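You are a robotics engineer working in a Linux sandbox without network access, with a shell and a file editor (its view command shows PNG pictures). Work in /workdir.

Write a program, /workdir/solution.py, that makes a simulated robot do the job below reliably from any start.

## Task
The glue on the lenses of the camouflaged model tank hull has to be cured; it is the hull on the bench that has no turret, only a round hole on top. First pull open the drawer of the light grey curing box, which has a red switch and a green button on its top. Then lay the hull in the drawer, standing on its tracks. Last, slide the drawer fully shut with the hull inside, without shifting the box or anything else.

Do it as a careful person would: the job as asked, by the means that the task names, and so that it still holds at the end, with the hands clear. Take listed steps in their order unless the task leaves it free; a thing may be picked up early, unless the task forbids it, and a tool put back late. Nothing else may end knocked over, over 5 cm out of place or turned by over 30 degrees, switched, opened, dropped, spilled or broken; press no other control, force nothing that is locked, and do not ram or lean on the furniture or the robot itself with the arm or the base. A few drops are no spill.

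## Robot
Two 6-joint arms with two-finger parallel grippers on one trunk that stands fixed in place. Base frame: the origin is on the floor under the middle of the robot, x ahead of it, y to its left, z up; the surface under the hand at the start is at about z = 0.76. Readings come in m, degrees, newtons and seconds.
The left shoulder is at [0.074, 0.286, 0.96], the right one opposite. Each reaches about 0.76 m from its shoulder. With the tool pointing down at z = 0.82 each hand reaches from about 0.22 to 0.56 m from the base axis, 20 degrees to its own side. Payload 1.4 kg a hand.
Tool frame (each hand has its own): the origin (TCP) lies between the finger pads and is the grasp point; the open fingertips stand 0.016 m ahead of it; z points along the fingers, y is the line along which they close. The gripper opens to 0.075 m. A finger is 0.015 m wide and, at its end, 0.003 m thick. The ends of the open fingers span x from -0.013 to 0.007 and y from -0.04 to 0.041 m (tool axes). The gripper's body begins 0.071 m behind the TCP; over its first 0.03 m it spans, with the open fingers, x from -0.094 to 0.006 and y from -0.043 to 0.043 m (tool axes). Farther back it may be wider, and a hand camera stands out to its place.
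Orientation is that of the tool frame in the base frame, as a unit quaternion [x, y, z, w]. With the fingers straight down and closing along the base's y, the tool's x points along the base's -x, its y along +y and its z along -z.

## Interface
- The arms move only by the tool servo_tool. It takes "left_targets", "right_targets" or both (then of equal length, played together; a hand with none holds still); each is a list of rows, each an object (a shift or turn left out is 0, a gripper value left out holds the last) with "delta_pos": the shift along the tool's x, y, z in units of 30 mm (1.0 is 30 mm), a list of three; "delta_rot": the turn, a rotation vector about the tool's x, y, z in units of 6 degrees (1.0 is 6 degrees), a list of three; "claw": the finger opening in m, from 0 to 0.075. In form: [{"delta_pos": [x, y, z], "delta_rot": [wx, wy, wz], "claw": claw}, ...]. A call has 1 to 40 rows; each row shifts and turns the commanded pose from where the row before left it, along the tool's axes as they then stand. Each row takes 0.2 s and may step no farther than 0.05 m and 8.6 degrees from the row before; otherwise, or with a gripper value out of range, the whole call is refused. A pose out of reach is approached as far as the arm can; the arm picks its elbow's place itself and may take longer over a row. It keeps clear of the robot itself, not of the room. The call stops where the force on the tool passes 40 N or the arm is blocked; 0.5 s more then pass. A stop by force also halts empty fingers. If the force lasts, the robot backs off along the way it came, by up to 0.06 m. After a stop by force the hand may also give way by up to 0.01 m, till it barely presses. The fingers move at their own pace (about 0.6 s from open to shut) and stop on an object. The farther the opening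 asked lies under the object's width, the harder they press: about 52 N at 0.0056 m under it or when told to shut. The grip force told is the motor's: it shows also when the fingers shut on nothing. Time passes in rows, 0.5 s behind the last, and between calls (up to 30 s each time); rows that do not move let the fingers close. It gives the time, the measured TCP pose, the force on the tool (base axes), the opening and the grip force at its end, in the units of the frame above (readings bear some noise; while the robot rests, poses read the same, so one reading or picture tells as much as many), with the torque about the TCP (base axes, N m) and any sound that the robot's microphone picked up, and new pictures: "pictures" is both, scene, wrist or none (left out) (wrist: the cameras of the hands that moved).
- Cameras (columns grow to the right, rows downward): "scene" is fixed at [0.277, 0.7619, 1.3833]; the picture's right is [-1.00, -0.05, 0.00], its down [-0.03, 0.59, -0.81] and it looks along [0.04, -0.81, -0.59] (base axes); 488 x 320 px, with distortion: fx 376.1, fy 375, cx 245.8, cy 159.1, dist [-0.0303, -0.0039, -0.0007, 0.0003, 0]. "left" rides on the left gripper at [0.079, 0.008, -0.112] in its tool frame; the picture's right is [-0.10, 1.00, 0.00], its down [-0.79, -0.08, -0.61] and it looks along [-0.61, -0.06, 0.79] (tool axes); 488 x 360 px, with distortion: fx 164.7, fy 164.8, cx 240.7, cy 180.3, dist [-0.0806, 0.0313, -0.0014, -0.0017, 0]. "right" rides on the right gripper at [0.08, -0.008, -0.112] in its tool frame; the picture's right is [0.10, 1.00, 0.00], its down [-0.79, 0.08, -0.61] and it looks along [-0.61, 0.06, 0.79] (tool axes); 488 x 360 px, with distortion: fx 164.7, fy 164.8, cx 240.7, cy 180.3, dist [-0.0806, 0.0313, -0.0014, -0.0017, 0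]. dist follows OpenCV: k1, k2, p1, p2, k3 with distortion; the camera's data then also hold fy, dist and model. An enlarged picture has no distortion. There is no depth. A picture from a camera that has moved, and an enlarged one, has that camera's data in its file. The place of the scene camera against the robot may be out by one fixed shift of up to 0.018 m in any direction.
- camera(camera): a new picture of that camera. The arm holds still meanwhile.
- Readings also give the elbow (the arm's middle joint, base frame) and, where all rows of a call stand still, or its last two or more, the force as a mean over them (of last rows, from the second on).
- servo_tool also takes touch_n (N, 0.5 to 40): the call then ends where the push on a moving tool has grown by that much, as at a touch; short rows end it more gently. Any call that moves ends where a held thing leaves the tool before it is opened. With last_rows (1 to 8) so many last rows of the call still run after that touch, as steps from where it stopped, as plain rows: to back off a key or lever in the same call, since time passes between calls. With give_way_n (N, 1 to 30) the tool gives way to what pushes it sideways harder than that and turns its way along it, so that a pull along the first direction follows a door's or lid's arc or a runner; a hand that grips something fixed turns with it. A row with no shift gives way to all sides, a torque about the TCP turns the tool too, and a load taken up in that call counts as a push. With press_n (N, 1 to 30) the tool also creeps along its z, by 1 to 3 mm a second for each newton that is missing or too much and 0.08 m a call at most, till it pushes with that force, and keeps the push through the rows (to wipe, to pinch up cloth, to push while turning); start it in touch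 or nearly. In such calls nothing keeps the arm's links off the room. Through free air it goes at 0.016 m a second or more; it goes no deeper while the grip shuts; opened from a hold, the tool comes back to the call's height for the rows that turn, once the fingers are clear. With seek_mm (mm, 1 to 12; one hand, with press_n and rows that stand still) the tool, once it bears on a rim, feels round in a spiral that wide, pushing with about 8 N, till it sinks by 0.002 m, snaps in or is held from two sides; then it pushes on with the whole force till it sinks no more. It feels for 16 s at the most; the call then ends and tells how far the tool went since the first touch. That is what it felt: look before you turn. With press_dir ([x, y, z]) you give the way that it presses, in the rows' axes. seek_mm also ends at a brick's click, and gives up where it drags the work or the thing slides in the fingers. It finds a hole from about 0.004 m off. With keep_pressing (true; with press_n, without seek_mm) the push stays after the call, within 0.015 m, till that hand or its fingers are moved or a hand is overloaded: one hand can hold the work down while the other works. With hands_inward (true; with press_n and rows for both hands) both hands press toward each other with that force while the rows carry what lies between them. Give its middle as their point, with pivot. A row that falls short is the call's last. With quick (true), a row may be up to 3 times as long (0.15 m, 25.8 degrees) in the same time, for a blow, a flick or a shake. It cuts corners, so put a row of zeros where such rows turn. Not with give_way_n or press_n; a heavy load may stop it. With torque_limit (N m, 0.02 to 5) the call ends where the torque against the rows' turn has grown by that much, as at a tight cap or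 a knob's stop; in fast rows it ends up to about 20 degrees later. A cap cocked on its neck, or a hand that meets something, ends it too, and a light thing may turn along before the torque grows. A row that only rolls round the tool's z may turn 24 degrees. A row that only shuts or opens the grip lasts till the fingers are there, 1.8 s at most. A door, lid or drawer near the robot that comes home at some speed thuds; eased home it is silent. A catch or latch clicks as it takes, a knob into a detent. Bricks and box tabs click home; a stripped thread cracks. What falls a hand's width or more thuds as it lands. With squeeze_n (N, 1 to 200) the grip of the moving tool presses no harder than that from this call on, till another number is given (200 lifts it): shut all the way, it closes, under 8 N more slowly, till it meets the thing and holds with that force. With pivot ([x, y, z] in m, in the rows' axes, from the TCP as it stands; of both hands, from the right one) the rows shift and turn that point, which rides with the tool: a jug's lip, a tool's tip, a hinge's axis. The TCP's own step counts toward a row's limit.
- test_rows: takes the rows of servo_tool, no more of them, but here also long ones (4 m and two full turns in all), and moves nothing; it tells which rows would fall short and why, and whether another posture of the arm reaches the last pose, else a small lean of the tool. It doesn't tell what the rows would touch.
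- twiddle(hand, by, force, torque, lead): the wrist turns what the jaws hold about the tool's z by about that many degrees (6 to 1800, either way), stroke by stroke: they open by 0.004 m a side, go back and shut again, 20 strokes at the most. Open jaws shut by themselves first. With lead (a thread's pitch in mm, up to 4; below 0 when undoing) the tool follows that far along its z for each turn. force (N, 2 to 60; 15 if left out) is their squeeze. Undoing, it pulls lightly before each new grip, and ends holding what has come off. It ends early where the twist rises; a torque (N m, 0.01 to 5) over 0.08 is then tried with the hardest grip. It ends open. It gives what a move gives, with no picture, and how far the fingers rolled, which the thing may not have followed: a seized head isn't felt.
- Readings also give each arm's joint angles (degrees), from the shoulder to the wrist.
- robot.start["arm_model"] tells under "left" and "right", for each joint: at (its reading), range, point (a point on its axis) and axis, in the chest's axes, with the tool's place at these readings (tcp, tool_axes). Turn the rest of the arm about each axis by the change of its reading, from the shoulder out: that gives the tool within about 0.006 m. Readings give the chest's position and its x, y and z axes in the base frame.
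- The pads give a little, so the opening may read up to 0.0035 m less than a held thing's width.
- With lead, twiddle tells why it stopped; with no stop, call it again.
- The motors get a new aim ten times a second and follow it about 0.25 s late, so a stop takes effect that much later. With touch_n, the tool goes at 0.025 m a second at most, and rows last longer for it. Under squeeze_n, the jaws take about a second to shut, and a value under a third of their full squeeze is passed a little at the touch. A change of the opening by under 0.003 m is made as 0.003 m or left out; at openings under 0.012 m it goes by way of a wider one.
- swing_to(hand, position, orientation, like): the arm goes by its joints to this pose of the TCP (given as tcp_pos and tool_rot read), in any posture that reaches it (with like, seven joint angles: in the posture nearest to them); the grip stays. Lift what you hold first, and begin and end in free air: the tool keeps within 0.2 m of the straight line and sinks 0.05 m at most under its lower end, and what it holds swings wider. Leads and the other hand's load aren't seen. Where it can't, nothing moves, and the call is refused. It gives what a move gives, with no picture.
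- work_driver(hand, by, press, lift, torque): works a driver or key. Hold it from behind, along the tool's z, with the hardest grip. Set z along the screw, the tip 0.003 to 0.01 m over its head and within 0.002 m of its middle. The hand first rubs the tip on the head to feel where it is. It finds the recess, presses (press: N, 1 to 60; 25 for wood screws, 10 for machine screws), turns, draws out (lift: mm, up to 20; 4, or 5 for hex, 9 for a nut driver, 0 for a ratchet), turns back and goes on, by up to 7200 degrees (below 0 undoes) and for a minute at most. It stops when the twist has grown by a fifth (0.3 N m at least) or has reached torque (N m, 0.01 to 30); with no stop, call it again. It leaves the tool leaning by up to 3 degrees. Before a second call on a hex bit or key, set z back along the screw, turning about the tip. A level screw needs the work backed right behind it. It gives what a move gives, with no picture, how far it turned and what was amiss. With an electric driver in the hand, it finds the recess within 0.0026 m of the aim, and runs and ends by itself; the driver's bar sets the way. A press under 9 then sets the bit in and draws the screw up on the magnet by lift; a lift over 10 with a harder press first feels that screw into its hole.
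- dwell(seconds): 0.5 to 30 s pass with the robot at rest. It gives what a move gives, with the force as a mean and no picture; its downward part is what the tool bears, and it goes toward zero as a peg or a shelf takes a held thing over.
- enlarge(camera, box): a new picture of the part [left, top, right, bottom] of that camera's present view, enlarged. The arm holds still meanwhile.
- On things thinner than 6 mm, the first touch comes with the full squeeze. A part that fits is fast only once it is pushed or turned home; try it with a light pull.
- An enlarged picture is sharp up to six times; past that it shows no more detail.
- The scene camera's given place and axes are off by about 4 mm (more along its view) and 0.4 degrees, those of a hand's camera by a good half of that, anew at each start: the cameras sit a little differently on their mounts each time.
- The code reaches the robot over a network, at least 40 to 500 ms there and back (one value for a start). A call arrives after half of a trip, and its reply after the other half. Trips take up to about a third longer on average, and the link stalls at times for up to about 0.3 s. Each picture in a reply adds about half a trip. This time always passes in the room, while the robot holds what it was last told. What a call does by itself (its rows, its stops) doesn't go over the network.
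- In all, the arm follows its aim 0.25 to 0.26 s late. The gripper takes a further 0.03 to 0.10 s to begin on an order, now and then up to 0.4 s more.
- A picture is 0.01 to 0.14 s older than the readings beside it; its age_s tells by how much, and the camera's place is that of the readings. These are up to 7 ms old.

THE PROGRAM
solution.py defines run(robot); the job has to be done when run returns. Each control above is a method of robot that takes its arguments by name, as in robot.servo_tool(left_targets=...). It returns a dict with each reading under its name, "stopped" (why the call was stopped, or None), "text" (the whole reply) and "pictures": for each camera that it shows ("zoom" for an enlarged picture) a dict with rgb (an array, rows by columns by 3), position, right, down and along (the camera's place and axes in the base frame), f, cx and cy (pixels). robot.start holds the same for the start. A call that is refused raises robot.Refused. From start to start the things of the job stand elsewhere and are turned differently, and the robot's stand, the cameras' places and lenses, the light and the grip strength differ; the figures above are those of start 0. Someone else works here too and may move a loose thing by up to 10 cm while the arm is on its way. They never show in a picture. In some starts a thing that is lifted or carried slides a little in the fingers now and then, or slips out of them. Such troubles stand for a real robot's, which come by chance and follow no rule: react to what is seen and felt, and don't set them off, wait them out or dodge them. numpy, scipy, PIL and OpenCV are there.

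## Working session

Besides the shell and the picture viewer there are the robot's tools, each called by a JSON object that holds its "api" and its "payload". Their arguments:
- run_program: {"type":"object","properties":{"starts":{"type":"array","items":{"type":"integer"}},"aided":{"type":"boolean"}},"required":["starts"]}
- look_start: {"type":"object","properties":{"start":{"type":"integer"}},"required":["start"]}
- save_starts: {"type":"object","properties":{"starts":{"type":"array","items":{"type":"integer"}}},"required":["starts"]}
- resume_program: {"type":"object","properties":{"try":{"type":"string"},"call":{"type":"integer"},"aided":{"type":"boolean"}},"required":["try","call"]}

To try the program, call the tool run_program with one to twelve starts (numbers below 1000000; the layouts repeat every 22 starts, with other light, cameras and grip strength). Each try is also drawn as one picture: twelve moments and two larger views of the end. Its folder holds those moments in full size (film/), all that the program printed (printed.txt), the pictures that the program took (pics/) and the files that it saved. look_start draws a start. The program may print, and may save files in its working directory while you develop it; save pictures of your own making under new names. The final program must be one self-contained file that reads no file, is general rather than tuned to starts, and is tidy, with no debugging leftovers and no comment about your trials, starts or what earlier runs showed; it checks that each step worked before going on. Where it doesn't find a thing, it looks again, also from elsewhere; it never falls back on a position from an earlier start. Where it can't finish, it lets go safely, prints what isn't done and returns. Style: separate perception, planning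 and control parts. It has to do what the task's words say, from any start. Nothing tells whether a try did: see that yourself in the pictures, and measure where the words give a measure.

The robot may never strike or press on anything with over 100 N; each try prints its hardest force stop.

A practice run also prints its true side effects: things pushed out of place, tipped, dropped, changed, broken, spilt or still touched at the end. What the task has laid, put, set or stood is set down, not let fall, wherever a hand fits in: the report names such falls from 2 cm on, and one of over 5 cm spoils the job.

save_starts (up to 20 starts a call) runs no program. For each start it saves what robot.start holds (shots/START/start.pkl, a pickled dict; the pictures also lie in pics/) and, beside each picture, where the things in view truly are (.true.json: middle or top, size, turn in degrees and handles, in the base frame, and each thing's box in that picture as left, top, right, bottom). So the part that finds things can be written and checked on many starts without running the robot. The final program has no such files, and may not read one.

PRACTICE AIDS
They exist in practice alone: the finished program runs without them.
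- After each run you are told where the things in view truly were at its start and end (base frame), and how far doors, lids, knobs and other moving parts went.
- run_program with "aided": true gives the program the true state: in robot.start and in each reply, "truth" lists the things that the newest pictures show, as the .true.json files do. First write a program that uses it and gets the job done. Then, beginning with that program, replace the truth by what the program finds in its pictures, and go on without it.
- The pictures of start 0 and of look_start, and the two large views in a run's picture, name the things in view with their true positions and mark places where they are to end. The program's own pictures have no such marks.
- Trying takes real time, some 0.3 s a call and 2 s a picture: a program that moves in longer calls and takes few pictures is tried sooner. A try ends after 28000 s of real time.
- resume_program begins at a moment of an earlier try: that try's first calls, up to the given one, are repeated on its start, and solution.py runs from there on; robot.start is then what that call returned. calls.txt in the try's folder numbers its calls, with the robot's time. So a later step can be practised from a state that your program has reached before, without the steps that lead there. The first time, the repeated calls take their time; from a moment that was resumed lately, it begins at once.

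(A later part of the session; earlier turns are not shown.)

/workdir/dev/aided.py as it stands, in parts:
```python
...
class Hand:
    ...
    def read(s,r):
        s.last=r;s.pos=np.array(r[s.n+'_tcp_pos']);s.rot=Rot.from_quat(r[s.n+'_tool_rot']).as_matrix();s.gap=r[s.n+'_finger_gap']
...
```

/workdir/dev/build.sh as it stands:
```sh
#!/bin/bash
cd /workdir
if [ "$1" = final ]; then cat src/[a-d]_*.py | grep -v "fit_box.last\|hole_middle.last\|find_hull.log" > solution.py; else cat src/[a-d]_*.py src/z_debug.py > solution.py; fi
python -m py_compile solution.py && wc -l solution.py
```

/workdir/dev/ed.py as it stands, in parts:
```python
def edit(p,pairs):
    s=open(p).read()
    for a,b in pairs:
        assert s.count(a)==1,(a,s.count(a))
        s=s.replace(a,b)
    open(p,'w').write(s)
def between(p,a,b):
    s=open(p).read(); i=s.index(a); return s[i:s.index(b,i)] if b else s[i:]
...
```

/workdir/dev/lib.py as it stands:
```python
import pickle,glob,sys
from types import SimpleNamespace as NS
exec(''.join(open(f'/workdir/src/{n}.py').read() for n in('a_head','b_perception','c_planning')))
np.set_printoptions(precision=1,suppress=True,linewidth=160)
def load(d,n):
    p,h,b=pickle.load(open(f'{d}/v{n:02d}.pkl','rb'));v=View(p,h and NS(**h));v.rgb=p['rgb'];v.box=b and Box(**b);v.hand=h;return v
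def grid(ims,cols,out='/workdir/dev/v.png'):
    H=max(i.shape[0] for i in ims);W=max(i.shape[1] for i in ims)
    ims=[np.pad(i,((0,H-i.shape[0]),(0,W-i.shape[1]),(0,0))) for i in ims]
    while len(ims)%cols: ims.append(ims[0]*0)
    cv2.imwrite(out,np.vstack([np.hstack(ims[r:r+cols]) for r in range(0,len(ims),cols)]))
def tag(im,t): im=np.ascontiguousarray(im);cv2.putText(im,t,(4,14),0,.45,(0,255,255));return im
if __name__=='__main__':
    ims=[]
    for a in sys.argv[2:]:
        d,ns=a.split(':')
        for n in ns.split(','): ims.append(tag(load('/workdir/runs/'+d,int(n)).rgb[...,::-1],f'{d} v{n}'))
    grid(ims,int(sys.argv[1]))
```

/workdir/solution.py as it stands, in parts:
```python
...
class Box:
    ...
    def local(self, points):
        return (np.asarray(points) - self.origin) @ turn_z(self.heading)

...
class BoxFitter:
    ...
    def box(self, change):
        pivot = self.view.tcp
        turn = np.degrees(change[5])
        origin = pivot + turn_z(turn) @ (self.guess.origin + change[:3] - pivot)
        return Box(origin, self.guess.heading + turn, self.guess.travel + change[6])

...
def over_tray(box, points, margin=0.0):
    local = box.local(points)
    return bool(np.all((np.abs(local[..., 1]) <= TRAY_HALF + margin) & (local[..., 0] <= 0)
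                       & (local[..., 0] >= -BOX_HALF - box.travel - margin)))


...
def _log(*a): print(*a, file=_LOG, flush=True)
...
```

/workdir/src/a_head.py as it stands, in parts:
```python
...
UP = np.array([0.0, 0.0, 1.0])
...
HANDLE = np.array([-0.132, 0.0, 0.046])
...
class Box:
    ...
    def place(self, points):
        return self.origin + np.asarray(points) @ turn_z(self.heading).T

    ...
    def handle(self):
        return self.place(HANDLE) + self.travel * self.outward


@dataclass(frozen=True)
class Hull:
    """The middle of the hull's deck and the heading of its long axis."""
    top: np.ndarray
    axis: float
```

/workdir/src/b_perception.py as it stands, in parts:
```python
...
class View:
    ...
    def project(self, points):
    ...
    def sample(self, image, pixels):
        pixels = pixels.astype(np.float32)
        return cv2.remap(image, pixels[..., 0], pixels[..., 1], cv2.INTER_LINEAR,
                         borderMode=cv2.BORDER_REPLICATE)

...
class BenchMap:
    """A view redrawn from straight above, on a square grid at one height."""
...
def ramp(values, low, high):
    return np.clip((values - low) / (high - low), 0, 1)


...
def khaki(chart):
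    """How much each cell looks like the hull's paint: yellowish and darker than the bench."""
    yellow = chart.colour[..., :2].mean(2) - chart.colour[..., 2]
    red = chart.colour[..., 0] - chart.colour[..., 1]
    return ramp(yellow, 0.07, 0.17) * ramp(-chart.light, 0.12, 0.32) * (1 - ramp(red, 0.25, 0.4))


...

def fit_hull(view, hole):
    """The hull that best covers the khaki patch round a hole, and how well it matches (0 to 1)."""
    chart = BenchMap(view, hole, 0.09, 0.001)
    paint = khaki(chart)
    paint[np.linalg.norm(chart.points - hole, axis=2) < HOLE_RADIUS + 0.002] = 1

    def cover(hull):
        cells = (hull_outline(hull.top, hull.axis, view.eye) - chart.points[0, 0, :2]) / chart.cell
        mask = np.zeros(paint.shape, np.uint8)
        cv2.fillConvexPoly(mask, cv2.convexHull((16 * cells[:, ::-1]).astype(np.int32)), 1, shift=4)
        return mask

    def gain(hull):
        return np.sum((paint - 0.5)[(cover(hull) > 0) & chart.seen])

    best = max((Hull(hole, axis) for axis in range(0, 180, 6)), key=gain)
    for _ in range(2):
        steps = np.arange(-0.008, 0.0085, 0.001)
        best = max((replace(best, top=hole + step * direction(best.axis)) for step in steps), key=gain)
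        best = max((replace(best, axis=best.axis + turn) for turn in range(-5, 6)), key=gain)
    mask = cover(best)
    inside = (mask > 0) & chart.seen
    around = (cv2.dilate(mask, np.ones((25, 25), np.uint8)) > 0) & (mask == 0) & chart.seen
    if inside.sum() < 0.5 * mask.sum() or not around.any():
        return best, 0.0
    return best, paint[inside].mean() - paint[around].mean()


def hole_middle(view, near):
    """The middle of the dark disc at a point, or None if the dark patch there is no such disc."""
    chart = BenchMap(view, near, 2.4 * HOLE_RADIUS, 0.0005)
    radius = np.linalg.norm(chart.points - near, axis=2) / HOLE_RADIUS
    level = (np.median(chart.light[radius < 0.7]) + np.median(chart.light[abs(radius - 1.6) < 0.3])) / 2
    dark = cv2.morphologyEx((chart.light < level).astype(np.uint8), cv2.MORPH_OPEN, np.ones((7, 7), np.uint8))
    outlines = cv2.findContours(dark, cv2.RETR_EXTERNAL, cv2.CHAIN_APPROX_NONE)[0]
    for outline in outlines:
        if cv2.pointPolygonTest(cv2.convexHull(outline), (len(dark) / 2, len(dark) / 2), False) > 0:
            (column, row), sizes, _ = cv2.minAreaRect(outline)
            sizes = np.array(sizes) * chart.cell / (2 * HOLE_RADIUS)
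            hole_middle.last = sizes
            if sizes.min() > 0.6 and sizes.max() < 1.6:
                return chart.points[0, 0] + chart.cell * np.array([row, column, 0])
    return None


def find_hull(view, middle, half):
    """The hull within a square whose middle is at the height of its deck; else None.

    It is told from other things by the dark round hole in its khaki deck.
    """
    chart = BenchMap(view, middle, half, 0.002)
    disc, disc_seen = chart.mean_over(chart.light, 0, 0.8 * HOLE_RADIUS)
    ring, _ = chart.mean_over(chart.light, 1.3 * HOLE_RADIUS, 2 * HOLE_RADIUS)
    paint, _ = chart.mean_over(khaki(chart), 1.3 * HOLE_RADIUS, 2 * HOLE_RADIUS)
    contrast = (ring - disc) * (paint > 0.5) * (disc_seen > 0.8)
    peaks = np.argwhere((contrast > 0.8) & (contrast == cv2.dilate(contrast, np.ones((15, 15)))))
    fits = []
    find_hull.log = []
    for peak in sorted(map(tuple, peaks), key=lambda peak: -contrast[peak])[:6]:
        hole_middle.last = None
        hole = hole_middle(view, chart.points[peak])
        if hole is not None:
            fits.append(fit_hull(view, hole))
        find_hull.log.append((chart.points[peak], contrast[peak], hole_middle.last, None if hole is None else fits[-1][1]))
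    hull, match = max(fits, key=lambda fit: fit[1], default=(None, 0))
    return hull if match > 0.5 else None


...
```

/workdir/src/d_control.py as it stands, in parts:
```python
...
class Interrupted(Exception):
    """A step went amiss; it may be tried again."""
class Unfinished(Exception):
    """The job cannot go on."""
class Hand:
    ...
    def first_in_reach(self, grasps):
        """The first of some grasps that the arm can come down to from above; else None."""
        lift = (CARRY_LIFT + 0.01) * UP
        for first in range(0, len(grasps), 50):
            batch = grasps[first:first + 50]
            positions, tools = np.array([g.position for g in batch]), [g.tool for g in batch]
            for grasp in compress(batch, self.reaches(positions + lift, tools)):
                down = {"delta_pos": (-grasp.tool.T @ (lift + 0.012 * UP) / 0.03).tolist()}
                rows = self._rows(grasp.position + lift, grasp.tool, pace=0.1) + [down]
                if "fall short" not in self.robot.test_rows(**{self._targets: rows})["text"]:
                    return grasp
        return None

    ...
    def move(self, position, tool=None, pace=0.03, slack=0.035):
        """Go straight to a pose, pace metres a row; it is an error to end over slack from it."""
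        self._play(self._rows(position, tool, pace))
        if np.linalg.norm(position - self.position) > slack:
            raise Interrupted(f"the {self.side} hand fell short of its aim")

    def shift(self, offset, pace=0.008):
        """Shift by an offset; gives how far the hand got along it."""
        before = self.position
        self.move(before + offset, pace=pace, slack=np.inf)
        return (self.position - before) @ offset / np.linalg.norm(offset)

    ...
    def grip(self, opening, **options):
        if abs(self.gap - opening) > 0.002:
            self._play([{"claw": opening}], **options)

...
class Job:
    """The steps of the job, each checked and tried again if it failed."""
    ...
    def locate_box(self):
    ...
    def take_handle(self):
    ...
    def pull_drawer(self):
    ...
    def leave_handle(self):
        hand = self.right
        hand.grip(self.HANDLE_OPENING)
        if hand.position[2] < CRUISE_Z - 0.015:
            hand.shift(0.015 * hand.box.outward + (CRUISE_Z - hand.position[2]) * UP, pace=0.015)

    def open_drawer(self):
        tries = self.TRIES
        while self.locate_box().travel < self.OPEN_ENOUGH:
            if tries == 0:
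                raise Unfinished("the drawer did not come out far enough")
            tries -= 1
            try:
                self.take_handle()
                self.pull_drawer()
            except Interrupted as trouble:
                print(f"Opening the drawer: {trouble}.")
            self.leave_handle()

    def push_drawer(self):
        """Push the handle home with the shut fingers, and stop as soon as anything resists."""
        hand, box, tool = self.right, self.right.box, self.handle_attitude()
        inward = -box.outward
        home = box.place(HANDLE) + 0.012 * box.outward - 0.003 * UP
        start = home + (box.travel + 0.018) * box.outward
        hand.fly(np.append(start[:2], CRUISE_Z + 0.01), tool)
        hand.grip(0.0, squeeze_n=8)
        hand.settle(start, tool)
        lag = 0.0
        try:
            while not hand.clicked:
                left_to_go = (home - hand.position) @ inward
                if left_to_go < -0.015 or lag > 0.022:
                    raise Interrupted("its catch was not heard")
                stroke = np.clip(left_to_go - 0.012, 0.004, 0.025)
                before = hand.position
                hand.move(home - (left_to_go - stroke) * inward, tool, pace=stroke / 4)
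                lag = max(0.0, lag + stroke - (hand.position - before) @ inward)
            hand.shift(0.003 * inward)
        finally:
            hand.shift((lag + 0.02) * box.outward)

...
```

```bash
cd /workdir && for d in runs/013* runs/015*; do echo $d; grep -h "fit_box" $d/log.txt | sed 's/  */ /g; s/ fit_box//; s/tilt.*score/s/' | tr '\n' ';' | cut -c1-900; echo; done
```

```text
runs/013_start118
 v4 [ 654.8 -229.9 771.1] head -0.3 travel 0.1 s 180 panel 0.97; v5 [ 652.9 -227.2 768.1] head -0.7 travel -0.2 s 130 panel 0.94; v6 [ 658.7 -229.1 769.5] head -0.5 travel 143.0 s 133 panel 0.98; v8 [ 650. -225.5 759.3] head 0.6 travel 140.4 s 81 panel 0.85; v14 [ 658.9 -228.9 768.9] head -0.3 travel 143.1 s 136 panel 0.97; v19 [ 653.1 -226. 766. ] head -0.3 travel 142.5 s 57 panel 0.76; v20 [ 653.7 -224.7 765.5] head -0.4 travel 138.0 s 105 panel 0.83; v21 [ 655.8 -229.5 776.3] head -0.3 travel 1.7 s 136 panel 1.00; v22 [ 654.3 -232.1 770.6] head -0.6 travel -0.4 s 175 panel 0.94;

runs/013_start121
 v2 [ 704.4 -226.4 761.4] head 2.3 travel -0.4 s 154 panel 0.95; v3 [ 705.8 -220.1 762.7] head 2.8 travel 0.1 s 118 panel 0.96; v4 [ 711.8 -219.4 760.1] head 2.1 travel 147.4 s 108 panel 0.97; v6 [ 712.4 -207.3 754.6] head 2.8 travel 145.4 s 65 panel 0.85; v12 [ 712.5 -219.2 759.4] head 2.2 travel 147.5 s 111 panel 0.97; v17 [ 713.4 -218.9 760.1] head 2.2 travel 148.5 s 110 panel 0.97; v22 [ 707.7 -218.1 758. ] head 3.5 travel 149.3 s 48 panel 0.75; v23 [ 705.8 -215.9 761.5] head 3.2 travel 140.0 s 95 panel 0.88; v24 [ 708.6 -221.1 767.9] head 2.5 travel 1.2 s 110 panel 0.99; v25 [ 704.9 -226.7 762.2] head 2.3 travel -0.3 s 158 panel 0.95;

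runs/013_start122
 v2 [ 707.1 -231.5 758.7] head -0.2 travel -0.1 s 186 panel 0.97; v3 [ 701.3 -232.4 755.5] head -0.7 travel 0.1 s 130 panel 0.90; v4 [ 712.1 -230.9 757.3] head -0.1 travel 141.8 s 149 panel 0.97; v7 [ 706. -229.6 759.3] head 0.2 travel 140.1 s 83 panel 0.84; v11 [ 711.3 -230.3 757.1] head -0.3 travel 141.2 s 151 panel 0.95; v16 [ 711.1 -229.9 757.2] head -0.3 travel 141.1 s 143 panel 0.95; v21 [ 697.5 -236. 758.2] head -1.1 travel 141.0 s 51 panel 0.73; v22 [ 699.5 -234.5 757.5] head -1.2 travel 136.3 s 116 panel 0.91; v23 [ 710. -231.6 764. ] head -0.0 travel 2.1 s 148 panel 1.00; v24 [ 706.9 -234.3 759.2] head -0.5 travel -0.5 s 188 panel 0.97;

runs/013_start123
 v2 [ 602.1 -186.8 761.3] head -1.0 travel -0.0 s 162 panel 0.94; v3 [ 601.1 -186.9 764. ] head -0.7 travel 0.3 s 120 panel 0.92; v4 [ 611.2 -189.8 759.7] head -1.1 travel 147.3 s 114 panel 0.97; v6 [ 600.7 -188.1 764.1] head -0.8 travel 145.2 s 78 panel 0.82; v10 [ 608.7 -188.9 759.5] head -1.1 travel 145.5 s 118 panel 0.97; v13 [ 610.9 -188.6 759. ] head -1.1 travel 147.0 s 117 panel 0.98; v18 [ 610.3 -188.4 759.2] head -0.9 travel 146.6 s 114 panel 0.97; v23 [ 601.7 -183.5 764.5] head 0.1 travel 142.3 s 50 panel 0.66; v24 [ 601. -184.9 764.6] head -0.1 travel 140.6 s 99 panel 0.80; v25 [ 608.4 -189.6 766.7] head -0.7 travel 2.1 s 110 panel 1.00; v26 [ 603. -186.3 761.3] head -1.0 travel -0.3 s 168 panel 0.97;

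runs/013_start124
 v2 [ 600.7 -182.5 771. ] head -2.9 travel 0.0 s 182 panel 0.95; v3 [ 596.8 -186.9 768.5] head -3.2 travel -0.1 s 130 panel 0.91; v4 [ 601.7 -185.3 769.7] head -2.9 travel 144.4 s 140 panel 0.98; v6 [ 598.6 -201. 764.3] head -2.3 travel 144.2 s 82 panel 0.85; v12 [ 600.9 -186.3 769.9] head -2.9 travel 143.6 s 132 panel 0.90; v17 [ 596.6 -186.6 768.3] head -2.3 travel 142.4 s 56 panel 0.76; v18 [ 598.3 -187.6 765.8] head -2.4 travel 140.8 s 108 panel 0.98; v19 [ 599.4 -185.7 776.6] head -2.8 travel 2.0 s 139 panel 1.00; v20 [ 599.8 -184.3 771.2] head -3.0 travel -0.5 s 184 panel 0.97;

runs/013_start125
 v2 [ 654. -234.9 768. ] head -1.7 travel 0.1 s 172 panel 0.91; v3 [ 649. -230.1 768.1] head -0.9 travel -0.1 s 130 panel 0.94; v4 [ 657.2 -235.3 767. ] head -1.7 travel 145.8 s 143 panel 0.97; v6 [ 661.9 -218.8 762.9] head 2.6 travel 143.8 s 90 panel 0.85; v10 [ 657.9 -235.8 766.5] head -1.6 travel 146.3 s 148 panel 0.95; v14 [ 660. -236.1 766.7] head -1.6 travel 147.6 s 142 panel 0.95; v19 [ 658. -235.6 766.2] head -1.8 travel 146.4 s 144 panel 0.95; v24 [ 649.9 -231.4 766.3] head -0.5 travel 144.9 s 54 panel 0.69; v25 [ 650.3 -230.8 766.5] head -0.5 travel 140.6 s 100 panel 0.80; v26 [ 656. -236.7 773.7] head -1.7 travel 2.1 s 142 panel 1.00; v27 [ 653.9 -234.1 768.2] head -1.7 travel -0.2 s 182 panel 0.97;

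runs/015_start123
 v2 [ 602.2 -186.9 761.2] head -1.0 travel -0.0 s 162 panel 0.94; v3 [ 600.8 -186.3 763.5] head -0.6 travel 0.4 s 121 panel 0.96; v4 [ 609.9 -188.4 759.9] head -1.1 travel 146.1 s 115 panel 0.97; v6 [ 598.8 -187.4 763.7] head -0.5 travel 144.3 s 81 panel 0.88; v10 [ 609.3 -188.6 759.2] head -1.0 travel 145.2 s 114 panel 0.97; v15 [ 610. -189.4 759.4] head -1.1 travel 146.0 s 115 panel 0.97; v20 [ 601.7 -183.8 764.3] head 0.1 travel 144.8 s 46 panel 0.59; v21 [ 601.3 -185.5 764.9] head -0.2 travel 140.0 s 103 panel 0.94; v22 [ 608.3 -190.1 767.3] head -0.8 travel 2.2 s 110 panel 1.00; v23 [ 602.6 -186. 761.4] head -0.9 travel -0.2 s 162 panel 0.97;

runs/015_start126
 v2 [ 607. -238.6 762.9] head -4.4 travel 0.1 s 126 panel 0.97; v3 [ 597.9 -241.6 761.6] head -4.4 travel 0.3 s 117 panel 0.75; v4 [ 616.5 -249.7 762.5] head -4.9 travel 150.3 s 102 panel 0.95; v6 [ 589.5 -246.4 765.4] head -2.0 travel 145.9 s 83 panel 0.82; v12 [ 620.5 -248.3 762. ] head -4.6 travel 152.3 s 100 panel 0.97; v16 [ 623.3 -250.1 762.3] head -4.9 travel 153.3 s 97 panel 0.97; v22 None s 40 panel 0.40; v23 [ 603.5 -241.6 759.6] head -3.5 travel 148.1 s 95 panel 0.78; v24 [ 617.4 -250.1 771.5] head -4.7 travel 3.3 s 92 panel 1.00; v25 [ 607.4 -241.7 763.7] head -4.9 travel 0.1 s 130 panel 0.97;

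runs/015_start127
 v3 [ 706.6 -292. 757.7] head -3.8 travel 0.4 s 141 panel 0.83; v4 [ 700.3 -291.2 757.8] head -3.5 travel 0.4 s 122 panel 0.92; v5 [ 710.4 -297.2 753.5] head -3.8 travel 145.2 s 122 panel 0.97; v7 [ 704.8 -279.7 757.9] head 0.1 travel 141.9 s 85 panel 0.81; v13 [ 712.2 -297.9 753.5] head -3.6 travel 146.5 s 119 panel 0.97; v18 [ 701.2 -289.5 756.6] head -2.9 travel 144.8 s 44 panel 0.59; v19 [ 700. -292.6 757. ] head -3.1 travel 142.6 s 111 panel 0.98; v20 [ 708.8 -298.1 762.1] head -3.5 travel 2.2 s 118 panel 1.00; v21 [ 704.9 -290.6 757.1] head -3.9 travel -0.1 s 175 panel 0.97;

runs/015_start128
 v2 [ 653.2 -189.7 759.3] head -2.4 travel 0.9 s 157 panel 0.82; v3 [ 648.2 -195.2 759.3] head -3.0 travel 0.6 s 122 panel 0.89; v4 [ 656.9 -188.3 757.4] head -2.2 travel 142.5 s 133 panel 0.97; v6 [ 655.5 -196.5 766.8] head -1.4 travel 142.6 s 95 panel 0.95; v13 [ 657.3 -189.5 756.8] head -2.1 travel 142.6 s 139 panel 0.95; v18 [ 657.9 -191.5 756.7] head -2.2 travel 142.5 s 138 panel 0.97; v23 [ 656.3 -189.3 757. ] head -2.0 travel 142.2 s 142 panel 0.97; v28 [ 648.2 -196. 760. ] head -3.1 travel 139.3 s 53 panel 0.69; v29 [ 649. -198.4 760.3] head -3.2 travel 138.2 s 118 panel 0.95; v30 [ 655.7 -190.2 763.6] head -2.0 travel 2.0 s 137 panel 0.99; v31 [ 652.8 -188.9 760.2] head -2.4 travel -0.5 s 180 panel 0.97;

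runs/015_start129
 v3 [ 702.5 -220.6 760.6] head 2.8 travel 0.6 s 150 panel 0.82; v4 [ 702.1 -224.4 761.1] head 3.0 travel -0.1 s 124 panel 0.95; v5 [ 708.3 -217. 756.2] head 2.4 travel 148.1 s 120 panel 0.97; v7 [ 698.6 -235.5 754.5] head -2.0 travel 147.2 s 71 panel 0.95; v13 [ 708.1 -217.2 756.4] head 2.4 travel 147.9 s 124 panel 0.95; v18 [ 703.8 -221.7 756.1] head 3.7 travel 153.1 s 43 panel 0.68; v19 [ 702.2 -221.1 760.7] head 3.2 travel 141.7 s 97 panel 0.89; v20 [ 706. -218.2 763.4] head 2.6 travel 1.4 s 123 panel 1.00; v21 [ 703. -224.6 759.6] head 2.4 travel -0.4 s 176 panel 0.95;
```

```bash
cd /workdir && python dev/lib.py 3 015_start126:13,17,18 && grep -h "find_hull" runs/01[1235]*/log.txt | grep -o "[0-9.]*/[0-9.]\+" | awk -F/ '{print $1, $2}' | sort -k2 -n | awk '{printf "%s/%s ", $1,$2}' | cut -c1-1500
```

```text
1.0/0.07 1.6/0.08 1.6/0.09 1.1/0.11 1.1/0.14 1.1/0.16 1.5/0.18 1.1/0.19 1.0/0.21 0.9/0.22 1.1/0.22 1.2/0.22 1.3/0.27 1.0/0.38 1.0/0.40 1.1/0.41 1.2/0.47 1.5/0.49 1.7/0.52 1.4/0.53 1.7/0.55 1.6/0.56 2.1/0.56 1.6/0.58 2.4/0.60 1.5/0.61 1.5/0.61 1.7/0.61 2.0/0.61 2.3/0.61 1.6/0.62 2.2/0.62 1.6/0.63 1.8/0.63 1.8/0.63 2.1/0.63 1.4/0.64 1.5/0.64 1.7/0.64 2.2/0.64 1.6/0.65 1.6/0.65 1.7/0.65 2.1/0.65 2.2/0.65 2.4/0.65 2.4/0.65 1.7/0.66 1.8/0.66 2.1/0.66 2.1/0.66 2.4/0.66 1.5/0.67 1.6/0.67 1.8/0.67 1.8/0.67 2.6/0.67 1.6/0.68 1.7/0.68 1.7/0.68 1.6/0.69 1.7/0.69 1.8/0.69 1.8/0.69 2.3/0.69 2.3/0.69 1.4/0.70 1.5/0.70 1.5/0.70 1.6/0.70 1.6/0.70 1.7/0.70 2.0/0.70 2.4/0.70 1.5/0.71 1.6/0.71 1.9/0.71 2.2/0.71 1.6/0.72 1.6/0.72 1.6/0.72 1.7/0.72 1.7/0.72 1.8/0.72 1.8/0.72 2.0/0.72 2.1/0.72 2.3/0.72 2.4/0.72 1.5/0.73 1.6/0.73 1.4/0.74 1.5/0.74 1.5/0.74 1.6/0.74 1.6/0.74 1.6/0.74 1.6/0.74 1.7/0.74 1.7/0.74 1.8/0.74 1.9/0.74 1.9/0.74 2.3/0.74 1.6/0.75 1.6/0.75 1.6/0.75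 1.5/0.76 1.7/0.76 1.7/0.76 1.7/0.76 1.7/0.76 2.0/0.76 2.5/0.76 1.1/0.77 1.1/0.77 1.4/0.77 1.5/0.77 1.6/0.77 1.6/0.77 1.7/0.77 1.8/0.77 1.9/0.77 2.1/0.77 2.3/0.77 1.3/0.78 1.6/0.78 1.6/0.78 1.6/0.78 1.6/0.78 1.7/0.78 1.9/0.78 2.3/0.78 2.4/0.78 1.4/0.79 1.5/0.79 1.5/0.79 1.5/0.79 1.5/0.79 1.6/0.79 1.6/0.79 1.6/0.79 1.6/0.79 1.7/0.79 1.8/0.79 2.1/0.79 2.3/0.79 2.4/0.79 2.5/0.79 1.2/0.80 1.3/0.80 1.4/0.80 1.6/0.80 1.7/0.80 1.7/0.80 1.7/0.80 2.0/0.80 2.2/0.80 1.5/0.81 1.6/0.81 1.6/0.81 1.7/0.81 1.7/0.81 1.7/0.81 1.7/0.81 1.8/0.81 2.0/0.
```

View /workdir/dev/v.png

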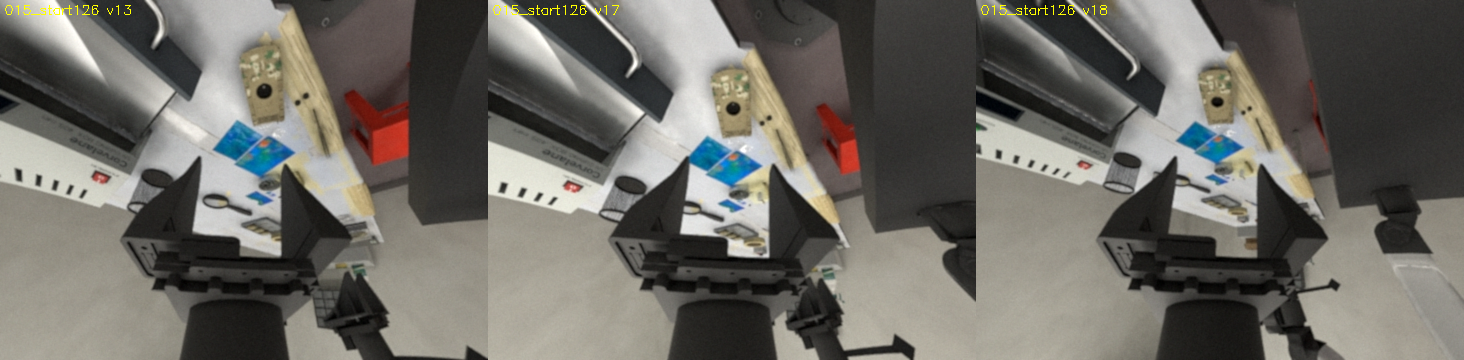

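```bash
cd /workdir && cat > dev/t15.py <<'E'
from lib import *
import re,os
src=open('/workdir/src/b_perception.py').read()
i=src.index('def fit_hull');j=src.index('def hole_middle')
exec(src[i:j].replace("return best, paint[inside].mean() - paint[around].mean()","""OUT.append((paint[inside].mean(),paint[around].mean(),np.median(paint[around]),np.std(chart.light[inside&(np.linalg.norm(chart.points-hole,axis=2)>.014)]),best))
    return best, paint[inside].mean() - paint[around].mean()"""))
rows=[]
for d in sorted(glob.glob('/workdir/runs/01[1235]*')):
    if not os.path.exists(d+'/log.txt'): continue
    for m in re.finditer(r'find_hull v(\d+) (.*)',open(d+'/log.txt').read()):
        n=int(m.group(1)); v=load(d,n)
        mm=re.search(r'\[\s*([-\d.]+)\s*,\s*([-\d.]+)\s*,\s*([-\d.]+)',m.group(2))
        top=np.array([float(x) for x in mm.groups()])/1000 if mm else None
        OUT=[]
        if v.hand is None: find_hull(v,np.array([.5,0,.781]),.7)
        else: find_hull(v,top if top is not None else np.append(v.tcp[:2],.781),.2)
        for o in OUT:
            true=top is not None and np.linalg.norm(o[4].top-top)<.02
            rows.append((true,*o[:4],d[-12:],n,v.hand is None))
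pickle.dump(rows,open('/workdir/dev/t15.pkl','wb'))
T=[r for r in rows if r[0]];F=[r for r in rows if not r[0]]
print(len(T),len(F))
f=lambda r:' '.join('%.2f'%x for x in r[1:5])+f' {r[5]} v{r[6]} {"scene" if r[7] else ""}'
print('true lowest match');[print(f(r)) for r in sorted(T,key=lambda r:r[1]-r[2])[:10]]
print('true lowest inside');[print(f(r)) for r in sorted(T,key=lambda r:r[1])[:6]]
print('false');[print(f(r)) for r in sorted(F,key=lambda r:r[2]-r[1])[:16]]
E
cd dev && python t15.py
```

```text
0 0
true lowest match
true lowest inside
false
```

```bash
cd /workdir && ls runs/015_start126 | head -40; ls runs | head -3; grep -c find_hull runs/015_start126/log.txt; grep -m2 find_hull runs/015_start126/log.txt
```

```text
calls.txt
film
film.png
log.txt
pics
printed.txt
solution.py
v01.pkl
v02.pkl
v03.pkl
v04.pkl
v05.pkl
v06.pkl
v07.pkl
v08.pkl
v09.pkl
v10.pkl
v11.pkl
v12.pkl
v13.pkl
v14.pkl
v15.pkl
v16.pkl
v17.pkl
v18.pkl
v19.pkl
v20.pkl
v21.pkl
v22.pkl
v23.pkl
v24.pkl
v25.pkl
003_start0
004_start0
005_start0
15
    find_hull v5 (array([334.3, 349.3, 781. ]), 4) 1.7/0.72
    find_hull v8 (array([330.5, 356.9, 781. ]), 3) 1.8/0.72
```

```bash
cd /workdir/dev && sed -i 's/^rows=\[\]/import lib; lib.fit_hull=fit_hull\nrows=[]/' t15.py && python t15.py
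```

```text
304 21
true lowest match
0.64 0.23 0.00 0.38 013_start125 v9 
0.58 0.09 0.00 0.16 011_start116 v14 
0.60 0.09 0.00 0.14 015_start126 v18 
0.59 0.06 0.00 0.13 011_start115 v14 
0.85 0.29 0.00 0.28 011_start115 v9 
0.58 0.01 0.00 0.20 015_start129 v14 
0.89 0.32 0.00 0.33 012_start117 v10 
0.65 0.06 0.00 0.21 012_start120 v13 
0.65 0.05 0.00 0.46 013_start121 v15 
0.88 0.28 0.00 0.28 015_start126 v10 
true lowest inside
0.58 0.01 0.00 0.20 015_start129 v14 
0.58 0.09 0.00 0.16 011_start116 v14 
0.59 0.06 0.00 0.13 011_start115 v14 
0.60 0.09 0.00 0.14 015_start126 v18 
0.62 0.01 0.00 0.16 013_start121 v18 
0.63 0.02 0.00 0.14 015_start126 v13 
false
0.51 0.04 0.00 0.13 015_start126 v17 
0.60 0.21 0.00 0.37 012_start118 v11 
0.59 0.21 0.00 0.37 013_start118 v11 
0.35 0.06 0.00 0.43 011_start113 v14 
0.48 0.20 0.00 0.41 012_start120 v10 
0.38 0.14 0.00 0.36 011_start113 v14 
0.63 0.41 0.00 0.44 012_start120 v10 
0.61 0.40 0.00 0.44 011_start113 v12 
0.51 0.29 0.00 0.39 012_start120 v9 
0.41 0.19 0.00 0.26 011_start112 v12 
0.29 0.09 0.00 0.39 012_start114 v11 
0.49 0.30 0.00 0.36 011_start113 v12 
0.46 0.28 0.00 0.38 011_start113 v13 
0.96 0.80 1.00 0.58 011_start114 v15 
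0.41 0.26 0.00 0.35 013_start118 v13 
0.93 0.79 1.00 0.79 011_start114 v15 
```

```bash
cd /workdir/dev && cat > t16.py <<'E'
from lib import *
import re
ims=[]
for d,n in [('015_start129',14),('011_start116',14),('011_start115',14),('015_start126',17),('015_start126',18),('013_start125',9),('012_start117',10),('013_start118',11),('012_start120',10),('011_start113',12)]:
    v=load('/workdir/runs/'+d,n)
    find_hull(v,np.append(v.tcp[:2],.781),.2)
    p=max(find_hull.log,key=lambda x:x[3] or 0)[0]
    c=BenchMap(v,p,.09,.001)
    rgb=v.sample(v.rgb,v.project(c.points))[...,::-1]
    y=c.colour[...,:2].mean(2)-c.colour[...,2]; r=c.colour[...,0]-c.colour[...,1]
    g=lambda a:np.repeat((a*255).astype(np.uint8)[...,None],3,2)
    ims.append(np.vstack([tag(rgb,d[-3:]+f' {n}'),g(ramp(y,.07,.17)),g(ramp(-c.light,.12,.32)),g(khaki(c))]))
    m=abs(np.linalg.norm(c.points-p,axis=2)-.017)<.003
    print(d,n,np.round(np.percentile(y[m],[10,50,90]),2).tolist(),np.round(np.percentile(c.light[m].astype(float),[10,50,90]),2).tolist(),np.round(np.percentile(c.light.astype(float),[75,90]),2).tolist())
grid(ims,10)
E
python t16.py
```

```text
015_start129 14 [0.19, 0.21, 0.23] [-0.29, -0.21, -0.17] [0.12, 0.2]
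011_start116 14 [0.21, 0.23, 0.25] [-0.29, -0.21, -0.17] [0.12, 0.23]
011_start115 14 [0.21, 0.22, 0.23] [-0.28, -0.22, -0.19] [0.12, 0.2]
015_start126 17 [0.21, 0.23, 0.25] [-0.37, -0.21, -0.14] [0.17, 0.23]
015_start126 18 [0.21, 0.23, 0.25] [-0.28, -0.22, -0.16] [0.13, 0.18]
013_start125 9 [0.01, 0.18, 0.29] [-1.21, -0.92, -0.47] [-0.17, 0.12]
012_start117 10 [0.28, 0.31, 0.34] [-1.08, -0.89, -0.75] [-0.08, 0.01]
013_start118 11 [0.29, 0.31, 0.32] [-0.71, -0.62, -0.55] [-0.08, -0.03]
012_start120 10 [0.29, 0.31, 0.32] [-0.89, -0.8, -0.73] [-0.06, 0.03]
011_start113 12 [0.27, 0.29, 0.31] [-0.69, -0.6, -0.5] [0.01, 0.05]
```

View /workdir/dev/v.png

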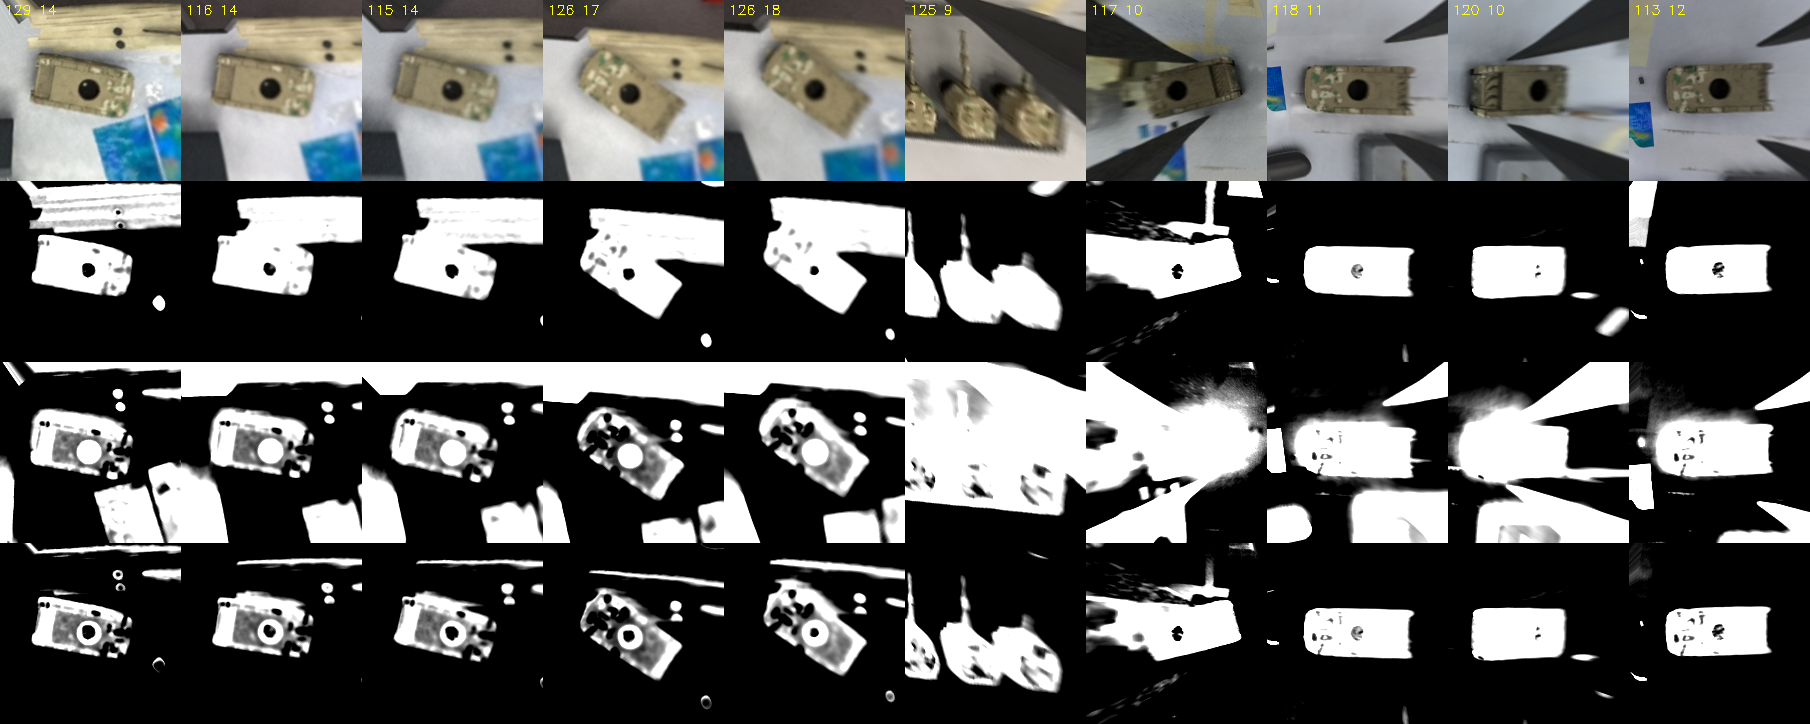

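```bash
cd /workdir/dev && cat ed.py && python - <<'E'
from ed import *
edit(B,[("""    return ramp(yellow, 0.07, 0.17) * ramp(-chart.light, 0.12, 0.32) * (1 - ramp(red, 0.25, 0.4))
""","""    dark = max(0.0, np.percentile(chart.light, 88)) - chart.light
    return ramp(yellow, 0.07, 0.17) * ramp(dark, 0.12, 0.32) * (1 - ramp(red, 0.25, 0.4))
""")])
E
python t15.py
```

```text
def edit(p,pairs):
    s=open(p).read()
    for a,b in pairs:
        assert s.count(a)==1,(a,s.count(a))
        s=s.replace(a,b)
    open(p,'w').write(s)
def between(p,a,b):
    s=open(p).read(); i=s.index(a); return s[i:s.index(b,i)] if b else s[i:]
A,B,C,D,Z=['/workdir/src/%s.py'%n for n in('a_head','b_perception','c_planning','d_control','z_debug')]
304 21
true lowest match
0.67 0.24 0.00 0.38 013_start125 v9 
0.89 0.36 0.00 0.28 011_start115 v9 
0.97 0.42 0.17 0.14 015_start123 v11 
0.96 0.42 0.14 0.14 013_start123 v11 
0.96 0.41 0.10 0.15 015_start123 v8 
0.86 0.30 0.00 0.42 013_start121 v11 
0.89 0.32 0.00 0.33 012_start117 v10 
0.96 0.39 0.01 0.15 013_start123 v8 
0.88 0.31 0.00 0.28 015_start126 v10 
0.96 0.38 0.00 0.14 013_start123 v14 
true lowest inside
0.66 0.08 0.00 0.46 013_start121 v15 
0.67 0.24 0.00 0.38 013_start125 v9 
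0.69 0.00 0.00 0.38 013_start121 v10 
0.73 0.09 0.00 0.39 015_start127 v11 
0.73 0.00 0.00 0.28 013_start122 v6 
0.74 0.01 0.00 0.41 015_start128 v12 
false
0.83 0.20 0.00 0.13 015_start126 v17 
0.61 0.21 0.00 0.37 012_start118 v11 
0.59 0.21 0.00 0.37 013_start118 v11 
0.37 0.07 0.00 0.43 011_start113 v14 
0.49 0.20 0.00 0.37 011_start113 v12 
0.50 0.24 0.00 0.40 012_start120 v10 
0.41 0.17 0.00 0.36 011_start113 v14 
0.32 0.09 0.00 0.39 012_start114 v11 
0.42 0.20 0.00 0.26 011_start112 v12 
0.52 0.31 0.00 0.39 012_start120 v9 
0.66 0.45 0.07 0.44 012_start120 v10 
0.65 0.46 0.22 0.44 011_start113 v12 
0.49 0.31 0.00 0.38 011_start113 v13 
0.96 0.80 1.00 0.58 011_start114 v15 
0.42 0.27 0.00 0.35 013_start118 v13 
0.93 0.79 1.00 0.79 011_start114 v15 
```

```bash
cd /workdir/dev && sed -e "s/for d,n in \[.*\]:/for d,n in [('011_start115',9),('015_start123',11),('015_start123',8),('013_start121',11),('015_start126',10),('013_start123',14),('013_start121',15),('013_start121',10),('011_start114',15),('015_start127',11)]:/" -e "s/g(ramp(y,.07,.17)),g(ramp(-c.light,.12,.32))/g(ramp(y,0,.5)),g(ramp(c.light-np.median(c.light[abs(np.linalg.norm(c.points-p,axis=2)-.017)<.003]),-.2,.8))/" t16.py > t17.py && python t17.py
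```

```text
011_start115 9 [0.19, 0.22, 0.23] [-0.43, -0.34, -0.29] [0.07, 0.12]
015_start123 11 [0.27, 0.28, 0.29] [-0.47, -0.4, -0.37] [0.03, 0.08]
015_start123 8 [0.25, 0.27, 0.28] [-0.47, -0.38, -0.34] [0.03, 0.09]
013_start121 11 [0.23, 0.27, 0.35] [-1.93, -1.25, -0.96] [-0.09, 0.09]
015_start126 10 [0.14, 0.17, 0.19] [-0.92, -0.81, -0.71] [0.04, 0.09]
013_start123 14 [0.24, 0.27, 0.28] [-0.46, -0.39, -0.35] [0.03, 0.09]
013_start121 15 [0.14, 0.17, 0.19] [-0.74, -0.6, -0.36] [0.1, 0.17]
013_start121 10 [0.22, 0.3, 0.31] [-0.87, -0.74, -0.47] [-0.03, 0.08]
011_start114 15 [0.09, 0.27, 0.32] [-3.08, -2.07, -0.81] [-0.03, 0.03]
015_start127 11 [0.27, 0.29, 0.31] [-0.98, -0.83, -0.69] [0.0, 0.06]
```

View /workdir/dev/v.png

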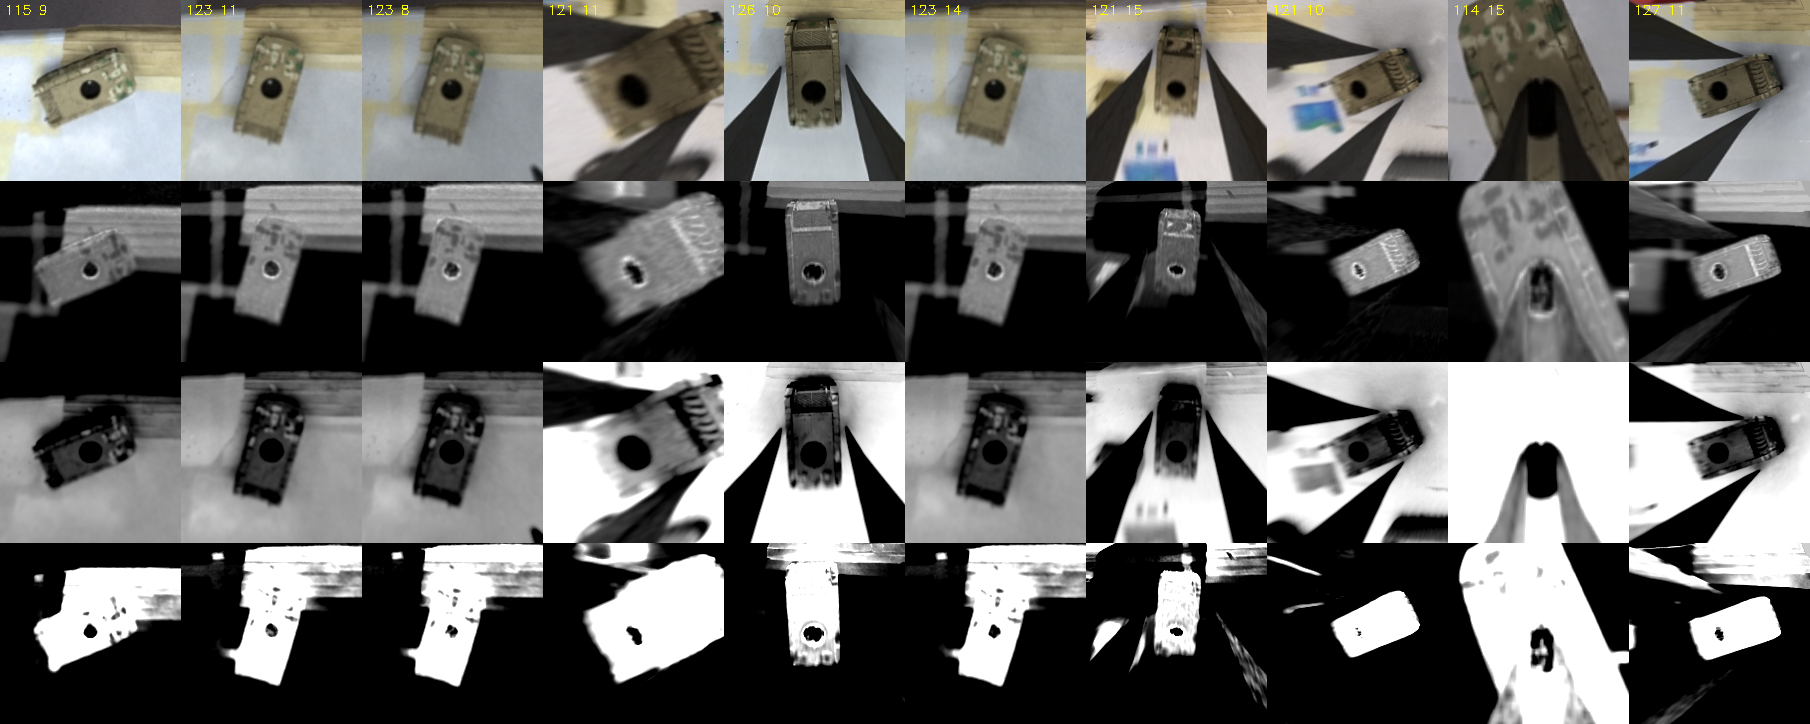

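```bash
cd /workdir/dev && python - <<'E'
from ed import *
edit(B,[("    return best, paint[inside].mean() - paint[around].mean()","    return best, paint[inside].mean() - 0.7 * paint[around].mean()"),
("return hull if match > 0.5 else None","return hull if match > 0.55 else None")])
edit(A,[("""        return self.place(HANDLE) + self.travel * self.outward
""","""        return self.place(HANDLE) + self.travel * self.outward

    def agrees_with(self, other):
        \"\"\"Whether the two differ by no more than a look from afar may be out.\"\"\"
        return (np.linalg.norm(self.origin - other.origin) < 0.035
                and abs(self.heading - other.heading) < 4 and abs(self.travel - other.travel) < 0.02)
""")])
edit(D,[(between(D,"    def open_drawer(self):","    def push_drawer"),'''    def drawer_is_open(self):
        known, seen = self.right.box, self.locate_box()
        if seen.travel < self.OPEN_ENOUGH:
            return False
        if known is not None and known.agrees_with(seen):
            self.right.box = known      # it stems from a closer look
        return True

    def open_drawer(self):
        tries = self.TRIES
        while not self.drawer_is_open():
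            if tries == 0:
                raise Unfinished("the drawer did not come out far enough")
            tries -= 1
            try:
                self.take_handle()
                self.pull_drawer()
            except Interrupted as trouble:
                print(f"Opening the drawer: {trouble}.")
            self.leave_handle()

'''),
("""                down = {"delta_pos": (-grasp.tool.T @ (lift + 0.012 * UP) / 0.03).tolist()}
""","""                spare = 0.012 * UP + 0.03 * grasp.position * [1, 1, 0]     # lower, nearer the trunk
                down = {"delta_pos": (-grasp.tool.T @ (lift + spare) / 0.03).tolist()}
""")])
E
grep -n "self.right.box = known" -B8 ../src/d_control.py | head -30
```

```text
304-        if hand.position[2] < CRUISE_Z - 0.015:
305-            hand.shift(0.015 * hand.box.outward + (CRUISE_Z - hand.position[2]) * UP, pace=0.015)
306-
307-    def drawer_is_open(self):
308-        known, seen = self.right.box, self.locate_box()
309-        if seen.travel < self.OPEN_ENOUGH:
310-            return False
311-        if known is not None and known.agrees_with(seen):
312:            self.right.box = known      # it stems from a closer look
```

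```bash
cd /workdir && sed -i 's/0.012 \* UP + 0.03 \* grasp.position/0.012 * UP + 0.02 * grasp.position/' src/d_control.py && cat > src/y_hook.py <<'E'


# ---- development only: let the hull fall on the way into the tray ----
_carry0 = Job.carry
_hook = {'done': False}
def _carry(hand, position, tool, pace=0.02):
    if hand.side == 'right' and not _hook['done'] and over_tray(hand.box, position) and not over_tray(hand.box, hand.position):
        _hook['done'] = True
        y0 = hand.box.local(hand.position)[1]
        want = 0.03 + 0.09 * ((abs(hand.robot.start['left_tcp_pos'][0]) * 7919) % 1)
        f = 1 - want / abs(y0)
        hand.move(hand.position + f * (position - hand.position), tool, pace)
        _log('HOOK at', hand.box.local(hand.position) * 1000)
        hand.grip(0.06)
        hand.grip(0.0, squeeze_n=25)
        if hand.holds_hull: hand.grip(0.06); hand.shift(0.03 * UP); hand.grip(0.0, squeeze_n=25)
        raise Interrupted('the hull slipped (hook)')
    _carry0(hand, position, tool, pace)
Job.carry = staticmethod(_carry)
E
dev/build.sh && cat src/y_hook.py >> solution.py
```

```text
1296 solution.py
```

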